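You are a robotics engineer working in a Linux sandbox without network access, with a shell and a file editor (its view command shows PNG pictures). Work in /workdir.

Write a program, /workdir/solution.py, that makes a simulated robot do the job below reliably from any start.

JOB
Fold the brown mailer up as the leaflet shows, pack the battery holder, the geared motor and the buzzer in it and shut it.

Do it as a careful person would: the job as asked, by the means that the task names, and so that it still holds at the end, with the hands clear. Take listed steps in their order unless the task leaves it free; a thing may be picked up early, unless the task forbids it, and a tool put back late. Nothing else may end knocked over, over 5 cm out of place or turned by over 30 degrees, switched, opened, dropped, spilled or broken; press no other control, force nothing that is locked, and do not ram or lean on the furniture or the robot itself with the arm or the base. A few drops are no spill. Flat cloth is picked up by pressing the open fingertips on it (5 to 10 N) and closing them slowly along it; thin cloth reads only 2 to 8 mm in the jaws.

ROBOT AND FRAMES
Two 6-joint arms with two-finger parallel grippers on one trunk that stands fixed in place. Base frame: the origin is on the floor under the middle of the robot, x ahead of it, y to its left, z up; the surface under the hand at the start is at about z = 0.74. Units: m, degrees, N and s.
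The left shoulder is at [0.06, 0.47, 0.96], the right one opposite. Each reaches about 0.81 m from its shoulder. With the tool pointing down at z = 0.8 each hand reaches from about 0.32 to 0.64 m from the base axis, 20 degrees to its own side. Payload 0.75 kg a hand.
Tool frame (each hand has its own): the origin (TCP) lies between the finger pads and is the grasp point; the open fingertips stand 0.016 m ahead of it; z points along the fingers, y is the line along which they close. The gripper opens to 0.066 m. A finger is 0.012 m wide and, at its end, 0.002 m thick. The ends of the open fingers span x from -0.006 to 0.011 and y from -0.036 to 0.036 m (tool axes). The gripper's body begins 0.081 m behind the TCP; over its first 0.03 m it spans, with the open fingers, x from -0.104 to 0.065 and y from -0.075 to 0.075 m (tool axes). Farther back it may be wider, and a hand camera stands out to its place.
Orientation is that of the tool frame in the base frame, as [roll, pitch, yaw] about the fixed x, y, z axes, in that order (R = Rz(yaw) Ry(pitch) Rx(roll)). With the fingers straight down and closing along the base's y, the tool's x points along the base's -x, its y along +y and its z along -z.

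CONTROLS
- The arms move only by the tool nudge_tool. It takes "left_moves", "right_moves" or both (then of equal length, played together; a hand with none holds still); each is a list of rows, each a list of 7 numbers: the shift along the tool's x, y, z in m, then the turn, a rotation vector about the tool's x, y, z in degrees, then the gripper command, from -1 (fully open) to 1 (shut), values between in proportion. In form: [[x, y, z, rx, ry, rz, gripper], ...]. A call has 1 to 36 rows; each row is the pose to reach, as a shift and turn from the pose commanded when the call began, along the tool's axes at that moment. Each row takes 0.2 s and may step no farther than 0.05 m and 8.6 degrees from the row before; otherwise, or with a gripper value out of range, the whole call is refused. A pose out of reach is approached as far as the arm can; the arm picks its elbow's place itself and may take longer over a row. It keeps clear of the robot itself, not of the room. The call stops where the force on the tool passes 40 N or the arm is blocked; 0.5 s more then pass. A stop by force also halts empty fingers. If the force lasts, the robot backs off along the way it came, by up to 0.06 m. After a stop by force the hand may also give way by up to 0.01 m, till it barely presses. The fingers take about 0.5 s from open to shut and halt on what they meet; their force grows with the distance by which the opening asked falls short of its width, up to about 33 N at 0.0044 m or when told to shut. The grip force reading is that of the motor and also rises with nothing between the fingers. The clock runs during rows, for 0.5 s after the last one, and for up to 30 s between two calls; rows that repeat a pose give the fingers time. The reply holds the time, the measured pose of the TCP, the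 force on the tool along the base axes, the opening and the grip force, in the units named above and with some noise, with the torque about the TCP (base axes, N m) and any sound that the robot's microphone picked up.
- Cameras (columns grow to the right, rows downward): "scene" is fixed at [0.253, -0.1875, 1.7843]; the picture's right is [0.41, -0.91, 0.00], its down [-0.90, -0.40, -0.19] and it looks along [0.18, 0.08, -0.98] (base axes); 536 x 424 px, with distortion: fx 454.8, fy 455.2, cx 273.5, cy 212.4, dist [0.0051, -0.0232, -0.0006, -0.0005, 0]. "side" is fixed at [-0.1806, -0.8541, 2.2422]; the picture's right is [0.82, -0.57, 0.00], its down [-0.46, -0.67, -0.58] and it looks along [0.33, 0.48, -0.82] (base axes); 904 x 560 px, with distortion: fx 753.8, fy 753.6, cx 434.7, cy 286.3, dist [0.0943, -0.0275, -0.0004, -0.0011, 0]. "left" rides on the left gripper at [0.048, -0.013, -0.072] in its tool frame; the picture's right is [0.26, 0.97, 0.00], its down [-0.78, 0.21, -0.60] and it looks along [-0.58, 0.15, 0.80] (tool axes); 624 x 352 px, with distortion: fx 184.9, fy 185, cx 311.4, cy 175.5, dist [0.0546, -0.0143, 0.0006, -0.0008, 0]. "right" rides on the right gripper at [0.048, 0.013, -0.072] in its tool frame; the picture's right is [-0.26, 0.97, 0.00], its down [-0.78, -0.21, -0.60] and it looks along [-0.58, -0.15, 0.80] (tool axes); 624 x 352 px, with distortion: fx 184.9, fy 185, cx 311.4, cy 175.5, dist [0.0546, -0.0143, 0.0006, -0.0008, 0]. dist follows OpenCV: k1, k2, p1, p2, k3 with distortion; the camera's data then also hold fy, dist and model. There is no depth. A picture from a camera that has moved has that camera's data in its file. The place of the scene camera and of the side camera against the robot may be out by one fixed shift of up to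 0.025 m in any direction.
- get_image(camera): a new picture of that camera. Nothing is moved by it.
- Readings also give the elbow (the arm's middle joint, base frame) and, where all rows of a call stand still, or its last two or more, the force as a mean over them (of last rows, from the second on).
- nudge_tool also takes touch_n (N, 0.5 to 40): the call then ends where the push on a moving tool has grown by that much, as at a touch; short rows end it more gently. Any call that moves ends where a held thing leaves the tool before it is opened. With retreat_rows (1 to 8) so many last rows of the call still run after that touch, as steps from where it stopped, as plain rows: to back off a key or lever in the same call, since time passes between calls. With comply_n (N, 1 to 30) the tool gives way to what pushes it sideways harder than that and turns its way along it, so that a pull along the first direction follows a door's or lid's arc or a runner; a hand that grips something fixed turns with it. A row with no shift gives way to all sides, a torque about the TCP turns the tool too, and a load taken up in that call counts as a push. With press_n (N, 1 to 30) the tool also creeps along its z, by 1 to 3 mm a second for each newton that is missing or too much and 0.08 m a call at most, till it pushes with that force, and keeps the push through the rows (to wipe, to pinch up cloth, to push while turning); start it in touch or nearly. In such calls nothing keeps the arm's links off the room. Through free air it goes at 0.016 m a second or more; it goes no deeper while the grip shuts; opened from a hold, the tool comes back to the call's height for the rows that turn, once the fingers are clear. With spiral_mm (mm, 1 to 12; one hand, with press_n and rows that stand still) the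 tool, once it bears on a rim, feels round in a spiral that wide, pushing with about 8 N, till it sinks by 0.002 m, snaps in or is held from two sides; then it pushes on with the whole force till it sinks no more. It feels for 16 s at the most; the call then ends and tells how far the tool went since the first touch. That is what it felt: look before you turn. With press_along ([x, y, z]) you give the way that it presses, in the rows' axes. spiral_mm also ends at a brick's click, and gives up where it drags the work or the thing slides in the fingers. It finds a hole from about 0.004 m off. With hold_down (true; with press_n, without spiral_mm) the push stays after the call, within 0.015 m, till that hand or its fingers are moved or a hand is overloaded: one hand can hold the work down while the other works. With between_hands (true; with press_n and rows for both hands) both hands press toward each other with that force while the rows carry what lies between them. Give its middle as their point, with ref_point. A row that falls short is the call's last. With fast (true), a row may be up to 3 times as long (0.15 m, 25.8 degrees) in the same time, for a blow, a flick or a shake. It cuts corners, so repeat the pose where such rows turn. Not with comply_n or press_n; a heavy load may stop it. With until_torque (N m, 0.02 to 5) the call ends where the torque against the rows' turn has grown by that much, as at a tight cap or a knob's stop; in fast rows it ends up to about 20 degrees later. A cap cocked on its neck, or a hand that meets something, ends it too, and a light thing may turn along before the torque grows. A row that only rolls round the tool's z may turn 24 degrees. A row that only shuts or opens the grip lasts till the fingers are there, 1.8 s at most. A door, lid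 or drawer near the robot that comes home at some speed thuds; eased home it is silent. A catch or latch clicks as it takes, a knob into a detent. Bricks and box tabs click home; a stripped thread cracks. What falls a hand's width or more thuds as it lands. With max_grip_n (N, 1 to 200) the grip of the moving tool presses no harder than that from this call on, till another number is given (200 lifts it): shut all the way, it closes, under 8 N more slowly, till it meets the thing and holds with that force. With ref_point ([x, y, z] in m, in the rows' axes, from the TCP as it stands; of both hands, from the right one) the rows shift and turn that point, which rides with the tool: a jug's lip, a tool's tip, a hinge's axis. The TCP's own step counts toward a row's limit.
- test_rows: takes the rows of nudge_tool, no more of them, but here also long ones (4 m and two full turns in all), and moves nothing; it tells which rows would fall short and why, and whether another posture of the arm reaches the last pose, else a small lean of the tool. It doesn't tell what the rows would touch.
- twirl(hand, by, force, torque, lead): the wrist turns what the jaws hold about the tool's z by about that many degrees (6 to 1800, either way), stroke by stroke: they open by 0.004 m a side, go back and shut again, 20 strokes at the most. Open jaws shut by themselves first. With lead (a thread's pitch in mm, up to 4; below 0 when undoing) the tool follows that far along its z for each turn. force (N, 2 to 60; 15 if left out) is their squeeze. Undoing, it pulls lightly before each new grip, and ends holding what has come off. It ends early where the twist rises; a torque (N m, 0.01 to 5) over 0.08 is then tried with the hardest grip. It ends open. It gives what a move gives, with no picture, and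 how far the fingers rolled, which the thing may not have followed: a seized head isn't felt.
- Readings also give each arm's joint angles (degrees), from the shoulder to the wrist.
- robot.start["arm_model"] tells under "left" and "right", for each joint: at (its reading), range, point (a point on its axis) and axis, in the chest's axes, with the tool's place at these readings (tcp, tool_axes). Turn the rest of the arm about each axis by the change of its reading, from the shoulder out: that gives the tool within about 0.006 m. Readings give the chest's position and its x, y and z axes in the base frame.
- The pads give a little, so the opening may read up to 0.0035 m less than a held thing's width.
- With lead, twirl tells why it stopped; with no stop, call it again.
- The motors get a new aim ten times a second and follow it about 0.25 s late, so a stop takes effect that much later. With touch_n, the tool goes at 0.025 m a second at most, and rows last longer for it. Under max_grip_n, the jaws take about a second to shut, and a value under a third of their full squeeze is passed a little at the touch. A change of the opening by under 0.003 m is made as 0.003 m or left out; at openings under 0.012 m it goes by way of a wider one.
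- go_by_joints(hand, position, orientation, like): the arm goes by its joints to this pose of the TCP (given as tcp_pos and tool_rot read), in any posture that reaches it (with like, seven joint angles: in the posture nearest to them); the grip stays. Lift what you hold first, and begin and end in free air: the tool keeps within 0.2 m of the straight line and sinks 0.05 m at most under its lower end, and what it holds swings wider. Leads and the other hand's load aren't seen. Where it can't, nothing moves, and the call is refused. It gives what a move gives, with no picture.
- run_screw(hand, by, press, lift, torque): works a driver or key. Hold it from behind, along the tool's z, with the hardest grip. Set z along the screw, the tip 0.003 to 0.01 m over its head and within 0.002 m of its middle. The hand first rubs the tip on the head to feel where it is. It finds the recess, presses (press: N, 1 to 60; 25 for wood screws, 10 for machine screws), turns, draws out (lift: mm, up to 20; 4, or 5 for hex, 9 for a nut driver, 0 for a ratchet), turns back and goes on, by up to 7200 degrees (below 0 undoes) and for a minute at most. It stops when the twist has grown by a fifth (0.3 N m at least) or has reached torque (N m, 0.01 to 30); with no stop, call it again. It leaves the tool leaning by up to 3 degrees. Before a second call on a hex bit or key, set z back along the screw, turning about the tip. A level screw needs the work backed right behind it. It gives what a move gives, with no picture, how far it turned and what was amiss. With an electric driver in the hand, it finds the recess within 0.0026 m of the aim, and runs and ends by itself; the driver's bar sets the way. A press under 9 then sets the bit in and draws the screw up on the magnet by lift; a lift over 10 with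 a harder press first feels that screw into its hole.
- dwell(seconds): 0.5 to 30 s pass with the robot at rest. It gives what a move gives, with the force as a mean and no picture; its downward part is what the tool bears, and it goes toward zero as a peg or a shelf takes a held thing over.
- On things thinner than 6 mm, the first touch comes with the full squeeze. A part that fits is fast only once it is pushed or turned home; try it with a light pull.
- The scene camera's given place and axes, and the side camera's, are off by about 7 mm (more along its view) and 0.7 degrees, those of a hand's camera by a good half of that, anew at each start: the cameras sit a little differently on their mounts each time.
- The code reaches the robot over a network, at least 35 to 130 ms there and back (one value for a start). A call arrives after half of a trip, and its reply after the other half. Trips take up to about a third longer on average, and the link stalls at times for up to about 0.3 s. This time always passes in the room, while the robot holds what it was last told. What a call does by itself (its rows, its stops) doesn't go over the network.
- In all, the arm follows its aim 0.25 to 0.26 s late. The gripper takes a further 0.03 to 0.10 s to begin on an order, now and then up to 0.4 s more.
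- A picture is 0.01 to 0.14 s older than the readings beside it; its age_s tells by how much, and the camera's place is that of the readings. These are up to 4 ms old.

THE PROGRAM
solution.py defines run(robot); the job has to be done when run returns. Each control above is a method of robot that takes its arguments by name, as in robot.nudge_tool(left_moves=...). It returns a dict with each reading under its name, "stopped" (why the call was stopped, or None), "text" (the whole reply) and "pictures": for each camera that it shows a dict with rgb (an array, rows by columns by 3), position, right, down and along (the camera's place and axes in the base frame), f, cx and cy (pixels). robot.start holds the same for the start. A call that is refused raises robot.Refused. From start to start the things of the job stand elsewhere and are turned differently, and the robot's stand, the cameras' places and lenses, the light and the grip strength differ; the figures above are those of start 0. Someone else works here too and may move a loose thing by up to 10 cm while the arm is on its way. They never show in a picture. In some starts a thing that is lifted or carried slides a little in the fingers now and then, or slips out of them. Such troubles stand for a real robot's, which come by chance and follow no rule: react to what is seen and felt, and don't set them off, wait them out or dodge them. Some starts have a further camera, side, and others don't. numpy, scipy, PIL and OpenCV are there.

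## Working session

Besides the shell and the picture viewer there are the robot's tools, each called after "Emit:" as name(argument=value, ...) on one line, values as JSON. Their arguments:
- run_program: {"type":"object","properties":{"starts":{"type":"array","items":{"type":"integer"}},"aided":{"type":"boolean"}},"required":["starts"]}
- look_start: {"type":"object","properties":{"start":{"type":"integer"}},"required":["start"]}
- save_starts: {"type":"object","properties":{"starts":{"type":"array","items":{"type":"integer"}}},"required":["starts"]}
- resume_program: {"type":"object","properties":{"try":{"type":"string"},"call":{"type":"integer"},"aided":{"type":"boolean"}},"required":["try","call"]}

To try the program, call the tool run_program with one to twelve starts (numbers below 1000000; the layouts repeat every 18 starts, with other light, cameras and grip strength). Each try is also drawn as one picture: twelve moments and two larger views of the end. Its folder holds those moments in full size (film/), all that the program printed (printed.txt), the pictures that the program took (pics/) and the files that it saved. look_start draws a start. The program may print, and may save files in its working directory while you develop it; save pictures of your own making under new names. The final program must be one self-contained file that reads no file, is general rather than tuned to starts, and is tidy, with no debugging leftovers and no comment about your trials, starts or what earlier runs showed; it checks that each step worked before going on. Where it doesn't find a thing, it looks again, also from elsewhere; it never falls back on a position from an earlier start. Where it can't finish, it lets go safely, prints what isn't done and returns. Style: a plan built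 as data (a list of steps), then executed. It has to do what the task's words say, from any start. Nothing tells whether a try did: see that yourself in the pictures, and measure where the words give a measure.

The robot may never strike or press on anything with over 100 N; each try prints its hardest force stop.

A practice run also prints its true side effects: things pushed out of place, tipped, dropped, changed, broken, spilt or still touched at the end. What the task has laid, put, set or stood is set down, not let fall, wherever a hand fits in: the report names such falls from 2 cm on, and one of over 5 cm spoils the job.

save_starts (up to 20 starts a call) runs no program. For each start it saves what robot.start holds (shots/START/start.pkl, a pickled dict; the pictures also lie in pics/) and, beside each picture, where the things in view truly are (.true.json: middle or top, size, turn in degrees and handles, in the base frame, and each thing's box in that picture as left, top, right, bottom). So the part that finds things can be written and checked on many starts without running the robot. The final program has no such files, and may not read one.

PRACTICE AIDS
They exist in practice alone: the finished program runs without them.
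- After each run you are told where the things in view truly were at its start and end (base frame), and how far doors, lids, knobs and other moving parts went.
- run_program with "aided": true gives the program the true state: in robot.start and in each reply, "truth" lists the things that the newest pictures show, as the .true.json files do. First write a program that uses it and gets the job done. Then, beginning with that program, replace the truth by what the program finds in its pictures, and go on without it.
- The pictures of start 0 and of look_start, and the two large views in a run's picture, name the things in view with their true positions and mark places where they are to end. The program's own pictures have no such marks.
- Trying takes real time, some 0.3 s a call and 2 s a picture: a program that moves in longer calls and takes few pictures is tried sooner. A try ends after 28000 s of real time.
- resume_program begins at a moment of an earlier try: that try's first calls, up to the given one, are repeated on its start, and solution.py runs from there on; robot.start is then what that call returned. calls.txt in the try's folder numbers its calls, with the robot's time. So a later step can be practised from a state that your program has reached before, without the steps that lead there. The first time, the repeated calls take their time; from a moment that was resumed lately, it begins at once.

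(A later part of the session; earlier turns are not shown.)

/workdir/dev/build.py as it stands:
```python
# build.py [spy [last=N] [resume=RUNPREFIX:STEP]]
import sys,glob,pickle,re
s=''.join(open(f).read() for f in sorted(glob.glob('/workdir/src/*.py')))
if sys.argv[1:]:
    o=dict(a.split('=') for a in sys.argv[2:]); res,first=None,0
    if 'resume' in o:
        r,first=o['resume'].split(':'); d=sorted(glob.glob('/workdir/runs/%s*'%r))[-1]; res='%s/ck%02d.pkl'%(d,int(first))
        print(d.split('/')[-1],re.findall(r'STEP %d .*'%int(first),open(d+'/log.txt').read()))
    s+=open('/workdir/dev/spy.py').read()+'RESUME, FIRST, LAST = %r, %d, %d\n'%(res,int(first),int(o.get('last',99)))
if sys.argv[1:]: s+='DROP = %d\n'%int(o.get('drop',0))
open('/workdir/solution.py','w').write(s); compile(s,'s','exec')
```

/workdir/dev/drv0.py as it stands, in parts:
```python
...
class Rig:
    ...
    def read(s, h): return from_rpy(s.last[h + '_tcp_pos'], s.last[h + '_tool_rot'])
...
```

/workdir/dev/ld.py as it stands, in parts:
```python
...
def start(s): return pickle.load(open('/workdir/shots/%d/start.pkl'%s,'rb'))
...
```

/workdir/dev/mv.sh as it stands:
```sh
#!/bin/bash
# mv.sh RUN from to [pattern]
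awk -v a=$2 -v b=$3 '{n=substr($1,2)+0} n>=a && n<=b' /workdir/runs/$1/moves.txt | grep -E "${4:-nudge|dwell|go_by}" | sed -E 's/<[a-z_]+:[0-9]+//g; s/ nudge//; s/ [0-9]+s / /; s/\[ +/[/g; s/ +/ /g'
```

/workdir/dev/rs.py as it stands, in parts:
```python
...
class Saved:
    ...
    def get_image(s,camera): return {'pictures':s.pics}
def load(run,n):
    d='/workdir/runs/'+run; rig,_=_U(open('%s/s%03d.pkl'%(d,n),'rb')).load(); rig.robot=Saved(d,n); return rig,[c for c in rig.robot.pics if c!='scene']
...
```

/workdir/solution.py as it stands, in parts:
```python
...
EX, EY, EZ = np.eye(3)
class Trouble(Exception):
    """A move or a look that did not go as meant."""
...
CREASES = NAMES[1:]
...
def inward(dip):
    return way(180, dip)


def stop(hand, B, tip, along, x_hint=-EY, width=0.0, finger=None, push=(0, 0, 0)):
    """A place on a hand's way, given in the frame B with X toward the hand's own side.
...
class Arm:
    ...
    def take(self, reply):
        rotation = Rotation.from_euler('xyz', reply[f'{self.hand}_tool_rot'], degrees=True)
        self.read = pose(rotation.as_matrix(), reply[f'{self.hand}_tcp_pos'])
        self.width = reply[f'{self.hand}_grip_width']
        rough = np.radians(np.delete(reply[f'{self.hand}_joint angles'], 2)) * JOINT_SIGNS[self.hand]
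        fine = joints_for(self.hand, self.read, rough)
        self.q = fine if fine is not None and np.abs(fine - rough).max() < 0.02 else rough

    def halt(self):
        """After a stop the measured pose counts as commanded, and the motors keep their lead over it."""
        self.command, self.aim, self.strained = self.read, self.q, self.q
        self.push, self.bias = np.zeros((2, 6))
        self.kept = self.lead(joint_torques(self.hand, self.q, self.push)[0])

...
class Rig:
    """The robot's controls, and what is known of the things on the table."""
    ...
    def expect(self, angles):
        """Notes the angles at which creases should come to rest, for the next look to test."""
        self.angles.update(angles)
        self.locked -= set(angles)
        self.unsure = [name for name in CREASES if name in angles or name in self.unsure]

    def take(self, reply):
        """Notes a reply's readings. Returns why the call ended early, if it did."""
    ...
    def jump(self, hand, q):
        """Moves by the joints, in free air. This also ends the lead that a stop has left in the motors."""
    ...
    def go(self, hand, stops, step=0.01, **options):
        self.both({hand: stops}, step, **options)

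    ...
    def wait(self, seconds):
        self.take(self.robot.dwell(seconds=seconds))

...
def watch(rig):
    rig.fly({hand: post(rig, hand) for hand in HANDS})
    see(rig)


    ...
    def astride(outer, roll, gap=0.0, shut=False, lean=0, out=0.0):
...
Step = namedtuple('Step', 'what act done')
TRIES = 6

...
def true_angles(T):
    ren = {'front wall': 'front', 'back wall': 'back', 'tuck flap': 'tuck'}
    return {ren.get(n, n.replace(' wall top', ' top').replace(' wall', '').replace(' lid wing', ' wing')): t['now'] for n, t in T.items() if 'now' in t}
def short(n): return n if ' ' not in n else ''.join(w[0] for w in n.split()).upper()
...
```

```bash
cd /workdir && cat > dev/backs.py <<'E'
# true back/front angle at each picture from step 8 on
import sys,glob,pickle,re
for d in sys.argv[1:]:
    L=open(d+'/log.txt').read(); steps=[(int(c),int(i),k[0]) for k,i,c in re.findall(r'(STEP|AGAIN) (\d+) .*call (\d+)',L)]; out={}
    for f in sorted(glob.glob(d+'/p*_*.pkl')):
        n=int(f.split('/p')[-1][:3]); s=[x for x in steps if x[0]<n][-1]
        if not 8<=s[1]<=11: continue
        T={t['name'][13:]:t.get('now') for t in pickle.load(open(f,'rb'))[1] or []}
        if 'back wall' in T:
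            v='%.0f'%T['back wall']; o=out.setdefault(s,[])
            if not o or o[-1]!=v: o.append(v)
    print(d.split('/')[-1],' | '.join('%s%d: %s'%(s[2],s[1],' '.join(v)) for s,v in out.items()), re.findall(r'(\w+)_side:\d+<fold_side:\d+: heard',L))
E
python3 dev/backs.py runs/067_* runs/068_* runs/070_*
```

```text
067_start36 S11: 72 ['lock', 'roll']
067_start38 S11: 71 ['lock', 'lock']
067_start40 S11: 72 ['lock', 'roll']
067_start42 S11: 71 ['lock', 'roll']
067_start43 S11: 71 ['lock', 'roll']
067_start44 S11: 71 ['lock', 'roll']
067_start45 S11: 71 ['lock', 'roll']
067_start47 S11: 71 | A11: 88 | A11: 91 | A11: 91 ['roll']
067_start49 S11: 72 | A11: 83 ['lock', 'roll']
067_start51 S11: 72 ['lock', 'roll']
067_start52 S11: 71 72 ['lock', 'roll']
067_start53 S11: 71 ['lock', 'roll']
068_start55 S11: 72 71 ['lock', 'roll']
068_start57 S11: 70 ['roll', 'lock']
068_start58 S11: 72 73 | A11: 80 78 ['lock', 'roll']
068_start59 S11: 71 ['lock', 'roll']
068_start63 S11: 71 ['lock', 'roll']
068_start64 S11: 72 | A11: 79 77 ['roll', 'roll']
068_start65 S11: 70 ['lock', 'roll']
068_start66 S11: 72 ['lock', 'roll']
068_start68 S11: 72 | A11: 81 77 ['lock', 'roll']
068_start69 S11: 71 ['lock', 'roll']
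070_start105 S11: 72 71 | A11: 76 ['lock', 'roll']
070_start107 S11: 71 ['lock', 'roll']
070_start108 S11: 71 72 ['lock', 'roll']
```

```bash
cd /workdir && sed -n '/STEP 8/,/STEP 12/p' runs/070_start107/log.txt | cut -c1-200; bash dev/mv.sh 070_start107 170 270 | grep -E "fold_back|sweep|prebend|seat" | cut -c1-140; grep -h "back=" runs/067_*/log.txt | grep -E "fold_back|fold_ears" | sed -E 's/.*(fold_[a-z]+):.*(back=[0-9]+).*/\1 \2/' | tr '\n' ';' | cut -c1-1500
```

```text
STEP 8 fold the back wall up call 193 t=391
 [196] fold_back:1473 (0.372 0.001 -90.2) err(-0.7 0.5 -0.0) 229/275 
 [199] fold_back:1473 (0.372 -0.000 -90.0) err(-0.5 0.9 0.1) 369/443 
 [207] fold_back:1481 (0.372 -0.000 -90.2) err(-0.4 1.0 -0.1) 484/554 back=82(48)
STEP 9 fold the right ears in call 209 t=453
 [212] fold_ears:1512 (0.372 -0.000 -90.3) err(-0.4 0.7 -0.2) 226/257 
 [215] fold_ears:1512 (0.373 -0.001 -90.4) err(-0.9 0.6 -0.3) 342/389 
 [227] fold_ears:1517 (0.372 -0.001 -90.4) err(-0.8 0.1 0.7) 528/653,540/653 back=72(48) RFE=95(-13) RBE=91(92)
STEP 10 fold the left ears in call 229 t=552
 [232] fold_ears:1512 (0.373 -0.002 -90.4) err(0.3 0.4 0.7) 250/309 RFE=96(94)
 [235] fold_ears:1512 (0.373 -0.001 -90.4) err(-0.2 0.9 0.7) 359/447 
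 [247] fold_ears:1517 (0.374 -0.002 -90.5) err(-0.1 0.8 0.6) 609/710,610/710 LFE=95(-13) LBE=89(91)
STEP 11 fold the right side and lock it call 249 t=652
 [252] fold_side:1605 (0.374 -0.001 -90.6) err(-1.0 0.9 0.5) 400/477 front=85(82) back=71(71) LFE=95(97)
 [262] fold_side:1615 (0.369 0.001 -89.6) err(-0.0 0.5 0.6) 339/386 front=89(90) LBE=87(91) RO=8(6) RT=-0(3) RBE=94(92)
   [280] lock_side:1586<fold_side:1622: heard: click, click
 [285] fold_side:1625 (0.370 -0.000 -89.3) err(1.6 2.0 0.8) 421/522 back=89(71) LFE=92(97) RO=90(90) RT=81(80) RI=99(99) RFE=90(90) RBE=90(90)
STEP 12 fold the left side and lock it call 287 t=741
[201] fold_back:1475 | r [121.3 164.4 90.9] off[-0.8 -1.9 1. ] F[3 -10 4] w0.0
[202] fold_back:1477 | r [74.8 -2.8 59.5] off[-0.2 6.6 7.1] F[-3 6 2] w0.0
[203] dwell fold_back:1478 | l [-160. 0.6 6.6] off[-0.8 0.6 2.8] F[-1 0 26] w66.0 | r [75. -5.2 58. ] off[0. 4.3 5.6] F[-1 4 1] w0.0
[217] sweep_flap:1492 | r [137.3 82.1 11.7] off[-0.9 -1.5 2.2] F[2 -5 4] w0.0
[218] sweep_flap:1494 | r [61.2 38.5 18.9] off[0.6 3.8 2.1] F[3 -5 4] w0.0
[219] dwell sweep_flap:1495 | l [-158.9 0.3 6.5] off[-0.5 1.5 2.7] F[-1 -2 25] w66.0 | r [60.9 38.8 19. ] off[0.4 4. 2.2] F[4 -5 4] w0.0
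[221] sweep_flap:1492 | r [142.7 -84.8 11.5] off[4.6 -1.7 0.5] F[13 -8 11] w0.0
[222] sweep_flap:1494 | r [57.8 -40. 14.8] off[-2.7 -6.2 -0.4] F[-1 2 1] w0.0
[223] dwell sweep_flap:1495 | l [-159.1 0.3 6.5] off[-0.7 1.5 2.7] F[-1 -2 26] w66.0 | r [57.8 -40.2 14.8] off[-2.7 -6.4 -0.4] F[0 2 1] w0.0
[237] sweep_flap:1492 | l [-136.7 84.1 5.8] off[1.1 -1.1 0.8] F[-3 -8 4] w0.0
[238] sweep_flap:1494 | l [-62.4 41.1 22.3] off[-1.9 3.5 1.7] F[-5 -5 5] w0.0
[239] dwell sweep_flap:1495 | l [-62.1 41.5 22.6] off[-1.6 3.9 2. ] F[-4 -5 3] w0.0 | r [158.8 0.1 6.3] off[0.3 0.5 2.5] F[0 1 24] w66.0
[241] sweep_flap:1492 | l [-144.8 -83.7 11.4] off[-6.8 -1. -1.3] F[-13 -8 12] w0.0
[242] sweep_flap:1494 | l [-58.7 -38.7 12.1] off[1.8 -5.9 -1.2] F[2 4 -2] w0.0
[243] dwell sweep_flap:1495 | l [-58.6 -38.8 12.1] off[1.9 -6. -1.2] F[2 4 -2] w0.0 | r [159.1 0.4 6.1] off[0.5 0.8 2.3] F[0 1 26] w66.0
[264] prebend_side:1531 | r [78.1 -21.9 137.7] off[-0.9 -1.9 1.3] F[4 -4 2] w39.4
[265] prebend_side:1532 | r [43. -20.4 99.8] off[-1.4 -0.4 0.2] F[6 -6 6] w38.8
[266] dwell prebend_side:1534 | l [-40.2 -57.9 42.7] off[-1.1 -0.6 -0.8] F[3 2 12] w2.0 | r [42.9 -20.4 99.5] off[-1.5 -0.4 -0.1] F[5 -5 6] 
[268] seat_back:1544 | r [123.3 116.5 125.4] off[-1.7 -0.5 0.4] F[3 -7 3] w0.0
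[269] seat_back:1545 | r [130.3 54.4 127.6] off[5.3 7.4 2.6] F[0 8 -3] w0.0
fold_back back=82;fold_ears back=72;fold_back back=81;fold_ears back=77;fold_ears back=72;fold_back back=82;fold_ears back=73;fold_back back=82;fold_ears back=73;fold_back back=82;fold_ears back=72;fold_back back=82;fold_ears back=72;fold_back back=81;fold_ears back=72;fold_back back=82;fold_ears back=73;fold_back back=82;fold_ears back=72;fold_back back=82;fold_ears back=74;fold_back back=82;fold_ears back=72;fold_back back=82;fold_ears back=73;
```

```bash
cd /workdir && cat >> dev/build.py <<'E'
if sys.argv[1:] and 'exp' in o:
    s+=open('/workdir/dev/probe.py').read()
    def sub(a,b):
        global s
        assert s.count(a)==1,(s.count(a),a); s=s.replace(a,b)
    for e in o['exp'].split(','):
        if e!='none': exec(open('/workdir/dev/x_%s.py'%e).read())
    open('/workdir/solution.py','w').write(s); compile(s,'s','exec')
E
cat > dev/probe.py <<'E'
PROBE_IN = ('seat_back', 'roll_side', 'lock_side', 'fold_back', 'prebend_side')
def probe(rig):
    T = {}
    for c in ('scene', 'left', 'right', 'side'):
        if c in rig.robot.r.start['pictures'] or c != 'side':
            T.update({t['name'].replace('brown mailer ', ''): t for t in rig.robot.r.get_image(camera=c).get('truth', [])})
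    A = true_angles(T); print('[%d]     nudge TRUTH' % rig.robot.n, ' '.join('%s=%.1f' % (short(c), A[c]) for c in CREASES if c in A and abs(A[c]) > 0.7 and 'ear' not in c), file=open('moves.txt', 'a'))
_play = Rig.play
def _probing(rig, *a, **k):
    _play(rig, *a, **k); w = [f.function for f in inspect.stack(0)]
    if any(p in w for p in PROBE_IN) and 'fly' not in w and 'pin' not in w and 'unpin' not in w: probe(rig)
Rig.play = _probing
E
python3 dev/build.py spy last=11 resume=070_start105:11 exp=none
```

```text
070_start105 ['STEP 11 fold the right side and lock it call 204 t=599']
```

Emit:
resume_program(try="070_start105", call=204, aided=true)

```text
start 105: the program ran to its end; ended at 696 s after 86 calls; force stops 0; side effects: none; picture: runs/071_start105/film.png
truly, at the start (base frame, m): brown mailer middle [0.344, 0.047, 0.741], turned -45.0 degrees; battery holder middle [0.252, 0.407, 0.749], turned -169.0 degrees; brown mailer inside top [0.347, 0.05, 0.743], turned -45.0 degrees; geared motor middle [0.602, -0.047, 0.749], turned -83.0 degrees; buzzer middle [0.614, -0.195, 0.748], turned -165.0 degrees; brown mailer right front ear middle [0.366, -0.104, 0.741], turned to -0.0 degrees (shut 90.0, open 0.0); brown mailer front wall middle [0.279, -0.019, 0.741], turned to 0.0 degrees (shut 90.0, open 0.0); brown mailer right outer wall middle [0.438, -0.046, 0.741], turned to -0.0 degrees (shut 90.0, open 0.0); brown mailer right wall top middle [0.465, -0.072, 0.741], turned to 0.0 degrees (shut 90.0, open 0.0); brown mailer left back ear middle [0.322, 0.197, 0.741], turned to 0.0 degrees (shut 90.0, open 0.0); brown mailer left lid wing middle [0.393, 0.257, 0.741], turned to 0.0 degrees (shut 90.0, open 0.0); brown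 mailer right inner wall middle [0.491, -0.098, 0.741], turned to 0.0 degrees (shut 90.0, open 0.0); brown mailer back wall middle [0.409, 0.113, 0.741], turned to -0.0 degrees (shut 90.0, open 0.0); brown mailer lid middle [0.473, 0.178, 0.741], turned to -0.0 degrees (shut 90.0, open 0.0); brown mailer left outer wall middle [0.249, 0.14, 0.741], turned to -0.0 degrees (shut 90.0, open 0.0); brown mailer left wall top middle [0.223, 0.166, 0.741], turned to 0.0 degrees (shut 90.0, open 0.0)
truly, at the end (base frame, m): brown mailer middle [0.371, -0.008, 0.741], turned -91.0 degrees; battery holder middle [0.252, 0.407, 0.749], turned -169.0 degrees; brown mailer inside top [0.375, -0.008, 0.743], turned -91.0 degrees; geared motor middle [0.486, -0.346, 0.749], turned -72.0 degrees; buzzer middle [0.614, -0.195, 0.748], turned -165.0 degrees; brown mailer left inner wall middle [0.373, 0.199, 0.742], turned to -0.0 degrees (shut 90.0, open 0.0); brown mailer left wall top middle [0.373, 0.162, 0.742], turned to 0.6 degrees (shut 90.0, open 0.0); brown mailer right lid wing middle [0.432, -0.12, 0.867], turned to 1.2 degrees (shut 90.0, open 0.0); brown mailer left lid wing middle [0.435, 0.104, 0.867], turned to 0.1 degrees (shut 90.0, open 0.0); brown mailer right wall top middle [0.37, -0.103, 0.81], turned to 83.4 degrees (shut 90.0, open 0.0); brown mailer left outer wall middle [0.372, 0.125, 0.742], turned to 0.2 degrees (shut 90.0, open 0.0); brown mailer right outer wall middle [0.37, -0.106, 0.776], turned to 89.6 degrees (shut 90.0, open 0.0); brown mailer right back ear middle [0.404, -0.103, 0.775], turned to 89.5 degrees (shut 90.0, open 0.0); brown mailer right inner wall middle [0.37, -0.099, 0.777], turned to 96.0 degrees (shut 90.0, open 0.0); brown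 mailer right front ear middle [0.337, -0.102, 0.774], turned to 89.5 degrees (shut 90.0, open 0.0); brown mailer left back ear middle [0.406, 0.087, 0.775], turned to 89.2 degrees (shut 90.0, open 0.0)
truly, parts that move: brown mailer right front ear turns from 90 (shut) to 0 (open) degrees: -0 at the start, -26.4 to 158 on the way, 89.5 at the end; brown mailer front wall turns from 90 (shut) to 0 (open) degrees: 0 at the start, 0 to 145.9 on the way, 89.4 at the end; brown mailer right outer wall turns from 90 (shut) to 0 (open) degrees: -0 at the start, -0 to 90.5 on the way, 89.6 at the end; brown mailer right wall top turns from 90 (shut) to 0 (open) degrees: 0 at the start, 0 to 86.6 on the way, 83.4 at the end; brown mailer left back ear turns from 90 (shut) to 0 (open) degrees: 0 at the start, -8.9 to 149.3 on the way, 89.2 at the end; brown mailer left lid wing turns from 90 (shut) to 0 (open) degrees: 0 at the start, 0 to 0.1 on the way, 0.1 at the end; brown mailer right inner wall turns from 90 (shut) to 0 (open) degrees: 0 at the start, 0 to 113.2 on the way, 96 at the end; brown mailer back wall turns from 90 (shut) to 0 (open) degrees: -0 at the start, -0 to 100.9 on the way, 87.7 at the end
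```

```bash
cd /workdir && bash dev/mv.sh 071_start105 217 270 | cut -c1-140; grep click runs/071_start105/log.txt
```

```text
[219] _probing:2008 | r [78. -21.2 137.1] off[-1. -1.2 0.7] F[5 -5 3] w40.8
[219] TRUTH front=88.7 back=71.5 RO=90.5 RT=7.3 RI=6.1 RW=1.4
[220] _probing:2008 | r [43.9 -20.3 100.3] off[-0.5 -0.3 0.7] F[5 -5 7] w40.2
[220] TRUTH front=88.7 back=71.7 RO=90.5 RT=62.8 RI=16.6 RW=1.4
[221] dwell prebend_side:1534 | l [-42.5 -58.3 41.5] off[-2.4 0.5 -2. ] F[0 -2 8] w2.1 | r [43.8 -20.3 99.8] off[-0.6 -0.3 0.3] F[4 -4 6] w4
[222] _probing:2008 | r [178.4 4. 68.4] off[-0.3 0. 0.6] F[-2 2 2] w0.0
[222] TRUTH front=88.6 back=72.0 RO=50.5 RT=34.8 RI=5.9
[223] _probing:2008 | r [125. 115.8 125.1] off[0. -1.2 0.1] F[3 -8 3] w0.0
[223] TRUTH front=88.7 back=72.1 RT=34.8 RI=5.9
[224] _probing:2008 | r [129.1 52.9 126.1] off[4.1 5.9 1.1] F[-2 10 -4] w0.0
[224] TRUTH front=92.3 back=91.0 lid=0.9 RO=50.5 RT=34.9 RI=5.9 RW=1.2
[225] _probing:2008 | r [229.8 20.7 124.4] off[-0.2 0.7 -0.6] F[-2 6 -6] w0.0
[225] TRUTH front=89.3 back=82.3 lid=0.9 RT=34.9 RI=5.9 RW=1.2
[226] _probing:2008 | r [170.9 4.6 63.6] off[-0.1 0.6 -0.6] F[1 -1 -6] w60.0
[226] TRUTH front=89.3 back=82.3 RO=50.4 RT=34.9 RI=5.9 RW=1.2
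[227] _probing:2008 | r [88.7 5.5 71.4] off[2.6 1.5 -0.3] F[5 -6 3] w60.0
[227] TRUTH front=89.3 back=82.3 RO=90.5 RT=42.7 RI=6.9 RW=1.2
[228] _probing:2008 | r [87.5 15.1 29.1] off[-1.1 4.1 7.9] F[2 -1 11] w23.1
[228] TRUTH front=89.4 back=83.9 RO=90.4 RT=86.6 RI=77.5 RW=1.2
[229] _probing:2008 | r [91.9 17.9 28.4] off[0.7 6.4 9.7] F[2 -3 19] w9.0
[229] TRUTH front=89.4 back=82.8 RO=90.4 RT=68.9 RI=111.1 RW=1.2
[230] _probing:2008 | r [91.6 17.8 28. ] off[-2.3 5.9 12.3] F[-4 2 9] w8.4
[230] TRUTH front=89.4 back=82.7 RO=90.1 RT=67.0 RI=112.9 RW=1.2
[231] _probing:2008 | r [90.6 18. 27.8] off[-3.3 6.1 13. ] F[-6 4 9] w11.4
[231] TRUTH front=89.4 back=82.7 RO=90.0 RT=64.8 RI=113.2 RW=1.2
[232] _probing:2008 | r [92.2 18. 26.4] off[-1.7 6.2 9.7] F[8 -3 11] w8.7
[232] TRUTH front=89.4 back=83.1 RO=90.3 RT=77.0 RI=103.3 RW=1.2
[233] _probing:2008 | r [137.8 3.4 76. ] off[-0.7 -0.6 -1.5] F[-4 6 -7] w57.6
[233] TRUTH front=89.5 back=83.2 RO=89.7 RT=75.3 RI=103.9 RW=1.2
[234] _probing:2008 | r [84.5 3.6 85.4] off[0.5 -0.4 0.4] F[4 -5 3] w0.0
[235] _probing:2008 | r [84.6 4.2 71.5] off[0.6 0.2 0.5] F[-3 2 19] w0.0
[235] TRUTH front=89.4 back=87.3 RO=89.6 RT=83.1 RI=96.3 RW=1.2
[236] _probing:2008 | r [161.1 3.6 98.9] off[1.1 -0.4 -1.1] F[-3 6 -7] w0.0
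[236] TRUTH front=89.4 back=87.7 RO=89.6 RT=83.4 RI=96.0 RW=1.2
[237] _probing:2008 | l [-40.8 -58.6 89.9] off[-0.8 0.2 -1.6] F[0 0 -6] w30.0
[238] _probing:2008 | l [-240.8 0.1 108.6] off[-0.8 0.1 -1.4] F[1 8 -5] w65.7
[239] _probing:2008 | l [-240.4 0.9 110.6] off[-0.4 0.9 0.6] F[-1 -5 2] w65.7 | r [239.6 0.2 108.7] off[-0.4 0.2 -1.3] F[-3 8 -4] w66.0
   [235] _probing:2008<lock_side:1586<fold_side:1622: heard: click, click
```

```bash
cd /workdir && cat > dev/x_sync.py <<'E'
sub("""    RIG = rig.robot.rig = rig
""","""    RIG = rig.robot.rig = rig
    for h, a in rig.arms.items(): a.take(robot.start); a.halt()
    for h, a in rig.arms.items(): rig.jump(h, a.aim)
    rig.expect({'right outer': 52, 'right top': 42, 'right inner': 66}); watch(rig); probe(rig)
""")
E
python3 dev/build.py spy last=11 resume=070_start107:11 exp=sync; sed -i 's/^TRIES = 6/TRIES = 1/' solution.py
```

```text
070_start107 ['STEP 11 fold the right side and lock it call 249 t=652']
```

Emit:
resume_program(try="069_start107", call=323, aided=true)

```text
start 107: the program ran to its end; ended at 1001 s after 105 calls; force stops 1, the hardest at 41 N; side effects: none; picture: runs/072_start107/film.png
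truly, at the start (base frame, m): brown mailer middle [0.341, -0.014, 0.741], turned -65.0 degrees; battery holder middle [0.377, 0.341, 0.749], turned -18.0 degrees; brown mailer inside top [0.344, -0.013, 0.743], turned -65.0 degrees; geared motor middle [0.48, -0.381, 0.749], turned 14.0 degrees; buzzer middle [0.583, -0.15, 0.748], turned -78.0 degrees; brown mailer left outer wall middle [0.285, 0.106, 0.741], turned to -0.0 degrees (shut 90.0, open 0.0); brown mailer left back ear middle [0.373, 0.134, 0.741], turned to 0.0 degrees (shut 90.0, open 0.0); brown mailer left wall top middle [0.27, 0.14, 0.741], turned to 0.0 degrees (shut 90.0, open 0.0); brown mailer back wall middle [0.425, 0.025, 0.741], turned to -0.0 degrees (shut 90.0, open 0.0); brown mailer left inner wall middle [0.254, 0.174, 0.741], turned to 0.0 degrees (shut 90.0, open 0.0); brown mailer left front ear middle [0.207, 0.058, 0.741], turned to -0.0 degrees (shut 90.0, open 0.0); brown mailer left lid wing middle [0.462, 0.165, 0.741], turned to 0.0 degrees (shut 90.0, open 0.0); brown mailer front wall middle [0.256, -0.053, 0.741], turned to 0.0 degrees (shut 90.0, open 0.0); brown mailer lid middle [0.508, 0.063, 0.741], turned to -0.0 degrees (shut 90.0, open 0.0); brown mailer right inner wall middle [0.427, -0.202, 0.741], turned to 0.0 degrees (shut 90.0, open 0.0); brown mailer right wall top middle [0.411, -0.169, 0.741], turned to 0.0 degrees (shut 90.0, open 0.0)
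truly, at the end (base frame, m): brown mailer middle [0.371, 0.002, 0.741], turned -91.0 degrees; battery holder middle [0.377, 0.341, 0.749], turned -18.0 degrees; brown mailer inside top [0.375, 0.001, 0.743], turned -91.0 degrees; geared motor middle [0.48, -0.381, 0.749], turned 14.0 degrees; buzzer middle [0.576, -0.421, 0.748], turned -83.0 degrees
truly, parts that move: brown mailer left outer wall turns from 90 (shut) to 0 (open) degrees: -0 at the start, -0.1 to 1 on the way, 0.3 at the end; brown mailer left back ear turns from 90 (shut) to 0 (open) degrees: 0 at the start, -9.6 to 152.3 on the way, 91 at the end; brown mailer left wall top turns from 90 (shut) to 0 (open) degrees: 0 at the start, 0 to 0.6 on the way, 0.5 at the end; brown mailer back wall turns from 90 (shut) to 0 (open) degrees: -0 at the start, -0 to 101.2 on the way, 77.3 at the end; brown mailer left inner wall turns from 90 (shut) to 0 (open) degrees: 0 at the start, 0 to 0 on the way, -0 at the end; brown mailer left front ear turns from 90 (shut) to 0 (open) degrees: -0 at the start, -25.8 to 162.7 on the way, 97.6 at the end; brown mailer left lid wing turns from 90 (shut) to 0 (open) degrees: 0 at the start, 0 to 0.1 on the way, 0.1 at the end; brown mailer front wall turns from 90 (shut) to 0 (open) degrees: 0 at the start, 0 to 145.7 on the way, 87.6 at the end
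fold the right side and lock it: the tabs did not click home
Not done: fold the right side and lock it
```

```bash
cd /workdir && R=$(ls runs | tail -1); bash dev/mv.sh $R 250 330 | sed 's/_probing:[0-9]* //' | cut -c1-140; grep -E "click|TROUBLE" runs/$R/log.txt
```

```text
[250] go_by jump:797 | l [-243.7 -6.8 111. ] off[-0. 0.2 -0.1] F[1 1 -4] w64.3
[251] go_by jump:797 | r [237.6 -2.1 110.3] off[0.2 -0.2 -0.3] F[-2 6 -4] w66.0
[252] | l [-240.6 0.8 110.1] off[-0.6 0.8 0.1] F[-2 -5 2] w64.3 | r [240. 0.2 110.5] off[-0. 0.2 0.5] F[0 -6 0] w66.0
[255] TRUTH RO=51.4 RT=43.7 RI=63.2 RW=1.4
[256] | l [-239.7 2.5 111.6] off[0.3 2.5 1.6] F[2 8 -4] w64.3
[257] | l [-41.9 -59.9 92.3] off[-1.9 -0.9 0.8] F[-5 -4 1] w40.1
[260] | l [-40.8 -58.5 44.8] off[-0.8 0.5 1.3] F[1 1 3] w40.1
[261] | l [-39.2 -58.8 43.3] off[0.8 0.2 -0.2] F[-6 -4 2] w40.1
[262] | l [-38.2 -57.7 43.5] off[1.8 1.3 0. ] F[-4 -3 3] w2.0
[263] | l [-43.3 -63.5 65.7] off[0.4 0.1 -1.8] F[7 6 -4] w2.0
[264] | l [-40.1 -60.9 43.5] off[-0.1 -1.9 0. ] F[0 0 14] w2.0
[267] | r [124.5 117.2 126. ] off[-0.5 0.2 1. ] F[3 -7 2] w0.0
[267] TRUTH front=89.2 back=75.9 RT=43.7 RI=63.2 RW=1.4
[268] | r [127.7 51.5 127.4] off[2.7 4.5 2.4] F[-2 8 -4] w0.0
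[268] TRUTH front=91.6 back=90.3 lid=4.5 RO=51.4 RT=44.0 RI=63.2 RW=6.7
[269] | r [229.4 19.5 124.1] off[-0.6 -0.5 -0.9] F[-2 6 -6] w0.0
[269] TRUTH front=89.1 back=82.7 lid=1.4 RT=44.0 RI=63.1 RW=1.5
[270] | r [171.1 4.7 63.7] off[0.1 0.7 -0.5] F[1 0 -5] w60.5
[270] TRUTH front=89.1 back=82.7 RO=51.4 RT=44.0 RI=63.1 RW=1.5
[271] | r [88.7 5.6 71.1] off[2.6 1.6 -0.5] F[4 -5 2] w60.5
[271] TRUTH front=89.1 back=82.7 RO=79.6 RT=44.0 RI=63.1 RW=1.5
[272] | r [87. 12.2 22.3] off[-1.6 1.1 1. ] F[-2 0 4] w21.8
[272] TRUTH front=89.2 back=82.6 RO=90.0 RT=68.4 RI=100.0 RW=1.5
[273] | r [91.2 14.4 21.6] off[0. 2.9 2.9] F[1 -1 7] w8.8
[273] TRUTH front=89.2 back=82.8 RO=90.3 RT=68.6 RI=111.4 RW=1.5
[274] | r [90.7 14.7 21.2] off[-3.2 2.8 5.5] F[-9 5 -2] w8.5
[274] TRUTH front=89.2 back=82.7 RO=90.0 RT=68.2 RI=111.8 RW=1.5
[275] | r [89.7 14.6 20.9] off[-4.2 2.7 6.2] F[-11 5 0] w11.2
[275] TRUTH front=89.2 back=82.7 RO=89.9 RT=67.0 RI=111.3 RW=1.5
[276] | r [92.3 13.3 19.9] off[-1.6 1.4 3.2] F[6 -2 3] w8.8
[276] TRUTH front=89.2 back=82.8 RO=90.3 RT=70.4 RI=109.7 RW=1.5
[277] | r [138.3 3.3 76.6] off[-0.2 -0.7 -0.9] F[-3 5 -6] w57.5
[277] TRUTH front=89.3 back=81.7 RO=51.9 RT=45.0 RI=66.1 RW=1.5
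[278] | r [83.2 3.1 86.4] off[-0.8 -0.9 1.4] F[2 -5 3] w0.0
[279] | r [83.4 2.9 73.7] off[-0.6 -1.1 2.7] F[-2 -1 20] w0.0
[279] TRUTH front=89.0 back=82.2 RO=51.8 RT=42.7 RI=74.1 RW=1.5
[280] | r [83.2 3. 73.2] off[-0.8 -1. 2.2] F[-3 3 25] w0.0
[280] TRUTH front=88.9 back=83.1 RO=51.8 RT=42.5 RI=74.9 RW=1.5
[281] | r [160.7 2.9 99.2] off[0.7 -1.1 -0.8] F[-3 6 -6] w0.0
[281] TRUTH front=89.2 back=82.6 RO=51.6 RT=42.5 RI=66.1 RW=1.5
[282] | l [-37.9 -58.1 42.8] off[-0.4 -1.8 -0.7] F[0 -1 12] w2.0 | r [161.1 2.1 99.1] off[1.1 -1.9 -0.9] F[-2 4 -5] w0.0
[283] | l [-37.9 -58.1 42.8] off[-0.4 -1.8 -0.7] F[-1 0 12] w2.0 | r [161.1 2.1 99.1] off[1.1 -1.9 -0.9] F[-2 5 -5] w0.0
[284] | l [-37.9 -58.1 42.8] off[-0.4 -1.8 -0.7] F[0 0 12] w2.0 | r [161.1 2.1 99.2] off[1.1 -1.9 -0.8] F[-3 4 -5] w0.0
[285] | l [-37.9 -58.1 42.8] off[-0.4 -1.8 -0.7] F[-1 0 11] w2.0 | r [161.1 2.1 99.2] off[1.1 -1.9 -0.8] F[-3 4 -5] w0.0
[286] | l [-37.9 -58.1 42.7] off[-0.4 -1.8 -0.8] F[-1 0 11] w2.0 | r [161.1 2.1 99.2] off[1.1 -1.9 -0.8] F[-2 4 -6] w0.0
[287] | l [-34. -51.6 88.8] off[-0.8 -0. -2.7] F[0 0 -5] w40.1 | r [161.1 2.1 99.2] off[1.1 -1.9 -0.8] F[-3 4 -4] w0.0
[288] | l [-65.8 -50.7 142.1] off[-1.5 0.6 -0.7] F[7 5 -4] w40.1
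[289] | r [209.9 5.9 133.2] off[0.3 1.4 -0.5] F[-1 6 -4] w0.0
[290] | l [-65.8 -50.6 224.6] off[-1.6 0.8 -0.5] F[1 0 -5] w40.1
[291] | r [209.6 6.3 231.6] off[-0. 1.9 0.1] F[-2 1 -4] w0.0
[292] | l [-311.3 -54.8 225.8] off[-0.4 -1.5 0.7] F[2 6 0] w40.1
[293] | r [307. 6.2 231.1] off[-2.2 1. -0.4] F[0 5 -2] w0.0
[294] go_by jump:797 | l [-597.1 -91.8 329.3] off[0. 0.2 -0.7] F[0 1 -4] w40.1
[295] go_by jump:797 | r [602. -81.7 329.8] off[-0.8 0.3 -0.2] F[0 1 -4] w0.0
[296] | l [-239.9 0.6 110.1] off[0.1 0.6 0.1] F[-2 -5 3] w66.0 | r [241.1 0.1 110.7] off[1.1 0.1 0.7] F[2 -5 1] w66.0
[300] | l [-244. -6.7 109.9] off[1. 2.3 -0.1] F[-2 -6 2] w66.0 | r [235.5 -3.7 110.5] off[0.5 0.7 0.5] F[2 -5 2] w66.0
[301] | l [-283.7 -9.5 155.6] off[-0.2 0. -0.4] F[0 0 -5] w66.0
[302] | r [274. -2.9 156. ] off[0.5 0.8 0. ] F[-1 0 -5] w66.0
[303] | l [-282.9 -8.9 226.7] off[0.5 0.6 -1.5] F[1 1 -5] w66.0
[304] | r [274.4 -4.4 227.9] off[1. -0.7 -0.3] F[-1 -1 -4] w66.0
[305] | l [-313.5 -10. 226. ] off[0.1 0.1 -2.3] F[2 8 -1] w66.0
[306] | r [306.6 -2.7 227.7] off[-0. 0.4 -0.6] F[-2 7 -1] w66.0
[307] go_by jump:797 | l [-601.3 -104.1 329.9] off[-0. 0.3 -0.1] F[0 1 -5] w66.0
[308] go_by jump:797 | r [598.8 -82.7 329.4] off[0.3 0.2 -0.6] F[-1 1 -4] w66.0
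   TROUBLE [281] the tabs did not click home ['fold_side:1622', 'lock_side:1591']
```

```bash
cd /workdir && cat > dev/x_rock1.py <<'E'
sub("def astride(outer, roll, gap=0.0, shut=False, lean=0, out=0.0):","def astride(outer, roll, gap=0.0, shut=False, lean=0, out=0.0, force=0):")
sub("width=0.0 if shut else width, finger=-EX)","width=0.0 if shut else width, finger=-EX, push=-force * EZ)")
sub("""    for leans in ((8, 16, 0), (16, 0), (20, 0), (20, 0)):
        for lean in leans:
            rig.go(hand, [astride(90, 178, shut=True, lean=lean)] * 2)
        if rig.arms[hand].width < 0.011:
            break
    else:
        raise Trouble('the tabs did not find their slots')
""","""    for lean, force, grip in ROCKS:
        rig.go(hand, [astride(90, 178, shut=True, lean=lean, force=force)] * 2, max_grip_n=grip)
    raise Enough
""")
s+="ROCKS=[(8,12,200),(16,12,200),(0,12,200),(16,12,200),(0,12,200),(8,12,200),(0,12,200),(0,20,200),(0,20,12),(8,20,12),(0,20,200)]\n"
E
python3 dev/build.py spy last=11 resume=070_start107:11 exp=sync,rock1; sed -i 's/^TRIES = 6/TRIES = 1/' solution.py
cat > dev/last.sh <<'E'
#!/bin/bash
R=$(ls /workdir/runs | tail -1); bash /workdir/dev/mv.sh $R $1 $2 | sed 's/_probing:[0-9]* //; s/ RW=[0-9.]*//' | awk '/TRUTH/{sub(/^.*TRUTH/,""); printf "%s",$0; next}{printf "\n%s",$0}' | cut -c1-170; echo; grep -E "click|TROUBLE|stopped" /workdir/runs/$R/log.txt | sed -E 's/[a-z_]+:[0-9]+<?//g' | cut -c1-150
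E
```

```text
070_start107 ['STEP 11 fold the right side and lock it call 249 t=652']
```

Emit:
resume_program(try="069_start107", call=323, aided=true)

```text
start 107: the program ran to its end; ended at 919 s after 93 calls; force stops 0; side effects: homework box front is still touched; homework box right side is still touched; homework box right inner is still touched; picture: runs/073_start107/film.png
truly, at the start (base frame, m): brown mailer middle [0.341, -0.014, 0.741], turned -65.0 degrees; battery holder middle [0.377, 0.341, 0.749], turned -18.0 degrees; brown mailer inside top [0.344, -0.013, 0.743], turned -65.0 degrees; geared motor middle [0.48, -0.381, 0.749], turned 14.0 degrees; buzzer middle [0.583, -0.15, 0.748], turned -78.0 degrees; brown mailer left outer wall middle [0.285, 0.106, 0.741], turned to -0.0 degrees (shut 90.0, open 0.0); brown mailer left back ear middle [0.373, 0.134, 0.741], turned to 0.0 degrees (shut 90.0, open 0.0); brown mailer left wall top middle [0.27, 0.14, 0.741], turned to 0.0 degrees (shut 90.0, open 0.0); brown mailer back wall middle [0.425, 0.025, 0.741], turned to -0.0 degrees (shut 90.0, open 0.0); brown mailer left inner wall middle [0.254, 0.174, 0.741], turned to 0.0 degrees (shut 90.0, open 0.0); brown mailer left front ear middle [0.207, 0.058, 0.741], turned to -0.0 degrees (shut 90.0, open 0.0); brown mailer left lid wing middle [0.462, 0.165, 0.741], turned to 0.0 degrees (shut 90.0, open 0.0); brown mailer front wall middle [0.256, -0.053, 0.741], turned to 0.0 degrees (shut 90.0, open 0.0); brown mailer lid middle [0.508, 0.063, 0.741], turned to -0.0 degrees (shut 90.0, open 0.0); brown mailer right inner wall middle [0.427, -0.202, 0.741], turned to 0.0 degrees (shut 90.0, open 0.0); brown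 mailer right wall top middle [0.411, -0.169, 0.741], turned to 0.0 degrees (shut 90.0, open 0.0)
truly, at the end (base frame, m): brown mailer middle [0.362, 0.002, 0.741], turned -91.0 degrees; battery holder middle [0.377, 0.341, 0.749], turned -18.0 degrees; brown mailer inside top [0.366, 0.002, 0.743], turned -91.0 degrees; geared motor middle [0.48, -0.381, 0.749], turned 14.0 degrees; buzzer middle [0.576, -0.421, 0.748], turned -83.0 degrees; brown mailer right outer wall middle [0.36, -0.096, 0.776], turned to 90.3 degrees (shut 90.0, open 0.0); brown mailer right inner wall middle [0.36, -0.09, 0.778], turned to 104.0 degrees (shut 90.0, open 0.0); brown mailer right back ear middle [0.397, -0.094, 0.777], turned to 90.0 degrees (shut 90.0, open 0.0); brown mailer right front ear middle [0.327, -0.092, 0.774], turned to 89.9 degrees (shut 90.0, open 0.0); brown mailer right wall top middle [0.36, -0.093, 0.81], turned to 76.2 degrees (shut 90.0, open 0.0); brown mailer front wall middle [0.303, 0.003, 0.775], turned to 89.5 degrees (shut 90.0, open 0.0); brown mailer left front ear middle [0.331, 0.094, 0.774], turned to 97.6 degrees (shut 90.0, open 0.0); brown mailer left back ear middle [0.4, 0.096, 0.777], turned to 91.0 degrees (shut 90.0, open 0.0); brown mailer back wall middle [0.425, 0.001, 0.775], turned to 83.3 degrees (shut 90.0, open 0.0); brown mailer left outer wall middle [0.365, 0.134, 0.742], turned to 0.4 degrees (shut 90.0, open 0.0); brown mailer right lid wing middle [0.432, -0.112, 0.867], turned to 1.5 degrees (shut 90.0, open 0.0)
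truly, parts that move: brown mailer left outer wall turns from 90 (shut) to 0 (open) degrees: -0 at the start, -0 to 0.9 on the way, 0.4 at the end; brown mailer left back ear turns from 90 (shut) to 0 (open) degrees: 0 at the start, 0 to 91 on the way, 91 at the end; brown mailer left wall top turns from 90 (shut) to 0 (open) degrees: 0 at the start, 0 to 0.5 on the way, 0.5 at the end; brown mailer back wall turns from 90 (shut) to 0 (open) degrees: -0 at the start, -0 to 90.3 on the way, 83.3 at the end; brown mailer left inner wall turns from 90 (shut) to 0 (open) degrees: 0 at the start, 0 to 0 on the way, -0 at the end; brown mailer left front ear turns from 90 (shut) to 0 (open) degrees: -0 at the start, -0 to 97.6 on the way, 97.6 at the end; brown mailer left lid wing turns from 90 (shut) to 0 (open) degrees: 0 at the start, 0 to 0.1 on the way, 0.1 at the end; brown mailer front wall turns from 90 (shut) to 0 (open) degrees: 0 at the start, 0 to 91.3 on the way, 89.5 at the end
```

```bash
cd /workdir && bash dev/last.sh 271 330
```

```text
[271] | r [170.8 3.3 65.4] off[-0.3 -0.7 1.2] F[1 0 -6] w60.5 front=89.4 back=82.7 RO=51.4 RT=44.0 RI=63.1
[272] | r [88.4 6.2 71.6] off[2.3 2.2 -0. ] F[4 -6 3] w60.5 front=89.4 back=82.7 RO=81.1 RT=44.0 RI=63.1
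[273] | r [89.1 12.1 21.2] off[0.4 1.1 -0.1] F[3 -1 3] w21.1 front=89.5 back=82.6 lid=1.2 RO=90.1 RT=68.4 RI=102.5
[274] | r [91.6 13.8 20.7] off[0.4 2.3 2. ] F[-2 -1 7] w9.2 front=89.5 back=82.7 RO=90.3 RT=68.3 RI=111.6
[275] | r [91.2 14. 20.5] off[-2.7 2.1 4.8] F[-8 5 6] w8.5 front=89.4 back=82.7 RO=90.0 RT=68.0 RI=112.0
[276] | r [90.5 13.3 20.6] off[-3.4 1.4 5.9] F[-12 7 6] w11.9 front=89.4 back=82.7 RO=89.8 RT=67.6 RI=110.4
[277] | r [92.7 12.3 18.5] off[-1.2 0.4 1.8] F[6 -3 14] w8.8 front=89.4 back=82.8 RO=90.3 RT=70.9 RI=109.1
[278] | r [91.6 12.1 18. ] off[-2.3 0.3 3.2] F[-13 7 3] w11.2 front=89.4 back=82.9 RO=89.8 RT=70.5 RI=108.6
[279] | r [94.1 10.4 16.2] off[0.1 -1.5 -0.5] F[7 -4 12] w8.8 front=89.4 back=83.0 RO=90.3 RT=72.7 RI=107.5
[280] | r [93.8 10.6 15.6] off[-0.1 -1.3 -0.1] F[-9 6 2] w8.5 front=89.4 back=83.0 RO=89.9 RT=72.3 RI=107.9
[281] | r [94.6 9.4 15.2] off[0.7 -2.5 -1.5] F[8 -5 12] w8.8 front=89.4 back=83.1 RO=90.3 RT=73.2 RI=106.9
[282] | r [94.7 9.5 15.1] off[0.8 -2.4 -1.6] F[1 1 16] w8.8 front=89.4 back=83.1 RO=90.3 RT=73.7 RI=106.5
[283] | r [94.9 9.1 14.6] off[1. -2.8 -2.1] F[-2 2 14] w9.5 front=89.4 back=83.1 RO=90.3 RT=74.5 RI=105.7
[284] | r [94.3 9.3 13.5] off[0.4 -2.6 -2.2] F[-7 5 5] w8.8 front=89.4 back=83.1 RO=89.8 RT=75.2 RI=105.1
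[285] | r [94.8 8.9 13.1] off[0.9 -2.9 -3.6] F[6 -3 14] w8.8 front=89.5 back=83.3 RO=90.3 RT=76.2 RI=104.0
```

```bash
cd /workdir; cat > dev/x_crimp.py <<'E'
sub("""    rig.go(hand, [astride(28, 28), astride(45, 40)], 0.012)
""","""    def crimping(up=0.0, force=0):
        return stop(hand, rig.B, [0.08, 0.004, 0.0645 + up], inward(40), width=0.03, finger=-EX, push=-force * EZ)

    rig.go(hand, [astride(28, 28), astride(45, 40)], 0.012)
""")
sub("""    rig.go(hand, [astride(90, roll) for roll in (65, 78""","""    rig.go(hand, crimping(0.012), 0.006)
    rig.go(hand, crimping(0, 10), 0.004)
    rig.go(hand, crimping(0, 24), 0.004)
    rig.wait(20)
    probe(rig)
    rig.go(hand, [crimping(0.012), astride(90, 65)], 0.006)
    rig.go(hand, [astride(90, roll) for roll in (65, 78""")
sub("""        raise Trouble('the tabs did not click home')""","        raise Enough")
E
python3 dev/build.py spy last=11 resume=070_start107:11 exp=sync,crimp; sed -i 's/^TRIES = 6/TRIES = 1/' solution.py
```

```text
070_start107 ['STEP 11 fold the right side and lock it call 249 t=652']
```

Emit:
resume_program(try="069_start107", call=323, aided=true)

```text
start 107: the program ran to its end; ended at 952 s after 97 calls; force stops 0; side effects: homework box front is still touched; picture: runs/074_start107/film.png
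truly, at the start (base frame, m): brown mailer middle [0.341, -0.014, 0.741], turned -65.0 degrees; battery holder middle [0.377, 0.341, 0.749], turned -18.0 degrees; brown mailer inside top [0.344, -0.013, 0.743], turned -65.0 degrees; geared motor middle [0.48, -0.381, 0.749], turned 14.0 degrees; buzzer middle [0.583, -0.15, 0.748], turned -78.0 degrees; brown mailer left outer wall middle [0.285, 0.106, 0.741], turned to -0.0 degrees (shut 90.0, open 0.0); brown mailer left back ear middle [0.373, 0.134, 0.741], turned to 0.0 degrees (shut 90.0, open 0.0); brown mailer left wall top middle [0.27, 0.14, 0.741], turned to 0.0 degrees (shut 90.0, open 0.0); brown mailer back wall middle [0.425, 0.025, 0.741], turned to -0.0 degrees (shut 90.0, open 0.0); brown mailer left inner wall middle [0.254, 0.174, 0.741], turned to 0.0 degrees (shut 90.0, open 0.0); brown mailer left front ear middle [0.207, 0.058, 0.741], turned to -0.0 degrees (shut 90.0, open 0.0); brown mailer left lid wing middle [0.462, 0.165, 0.741], turned to 0.0 degrees (shut 90.0, open 0.0); brown mailer front wall middle [0.256, -0.053, 0.741], turned to 0.0 degrees (shut 90.0, open 0.0); brown mailer lid middle [0.508, 0.063, 0.741], turned to -0.0 degrees (shut 90.0, open 0.0); brown mailer right inner wall middle [0.427, -0.202, 0.741], turned to 0.0 degrees (shut 90.0, open 0.0); brown mailer right wall top middle [0.411, -0.169, 0.741], turned to 0.0 degrees (shut 90.0, open 0.0)
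truly, at the end (base frame, m): brown mailer middle [0.364, 0.005, 0.742], turned -90.0 degrees; battery holder middle [0.377, 0.341, 0.749], turned -18.0 degrees; brown mailer inside top [0.368, 0.005, 0.743], turned -90.0 degrees; geared motor middle [0.48, -0.381, 0.749], turned 14.0 degrees; buzzer middle [0.576, -0.421, 0.748], turned -83.0 degrees; brown mailer front wall middle [0.304, 0.005, 0.775], turned to 89.6 degrees (shut 90.0, open 0.0); brown mailer left front ear middle [0.33, 0.096, 0.774], turned to 97.6 degrees (shut 90.0, open 0.0); brown mailer right wall top middle [0.364, -0.135, 0.798], turned to 41.7 degrees (shut 90.0, open 0.0); brown mailer right inner wall middle [0.364, -0.104, 0.813], turned to 66.3 degrees (shut 90.0, open 0.0); brown mailer right lid wing middle [0.437, -0.107, 0.866], turned to 1.4 degrees (shut 90.0, open 0.0); brown mailer right outer wall middle [0.364, -0.115, 0.768], turned to 51.5 degrees (shut 90.0, open 0.0); brown mailer left back ear middle [0.401, 0.099, 0.777], turned to 91.0 degrees (shut 90.0, open 0.0); brown mailer right back ear middle [0.401, -0.091, 0.777], turned to 88.4 degrees (shut 90.0, open 0.0); brown mailer right front ear middle [0.331, -0.09, 0.774], turned to 89.5 degrees (shut 90.0, open 0.0); brown mailer left outer wall middle [0.364, 0.137, 0.742], turned to 0.2 degrees (shut 90.0, open 0.0); brown mailer back wall middle [0.427, 0.005, 0.775], turned to 82.6 degrees (shut 90.0, open 0.0)
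truly, parts that move: brown mailer left outer wall turns from 90 (shut) to 0 (open) degrees: -0 at the start, -0 to 0.4 on the way, 0.2 at the end; brown mailer left back ear turns from 90 (shut) to 0 (open) degrees: 0 at the start, 0 to 91 on the way, 91 at the end; brown mailer left wall top turns from 90 (shut) to 0 (open) degrees: 0 at the start, 0 to 0.5 on the way, 0.5 at the end; brown mailer back wall turns from 90 (shut) to 0 (open) degrees: -0 at the start, -0 to 90.3 on the way, 82.6 at the end; brown mailer left inner wall turns from 90 (shut) to 0 (open) degrees: 0 at the start, 0 to 0 on the way, -0 at the end; brown mailer left front ear turns from 90 (shut) to 0 (open) degrees: -0 at the start, -0 to 97.6 on the way, 97.6 at the end; brown mailer left lid wing turns from 90 (shut) to 0 (open) degrees: 0 at the start, 0 to 0.1 on the way, 0.1 at the end; brown mailer front wall turns from 90 (shut) to 0 (open) degrees: 0 at the start, 0 to 91.1 on the way, 89.6 at the end
```

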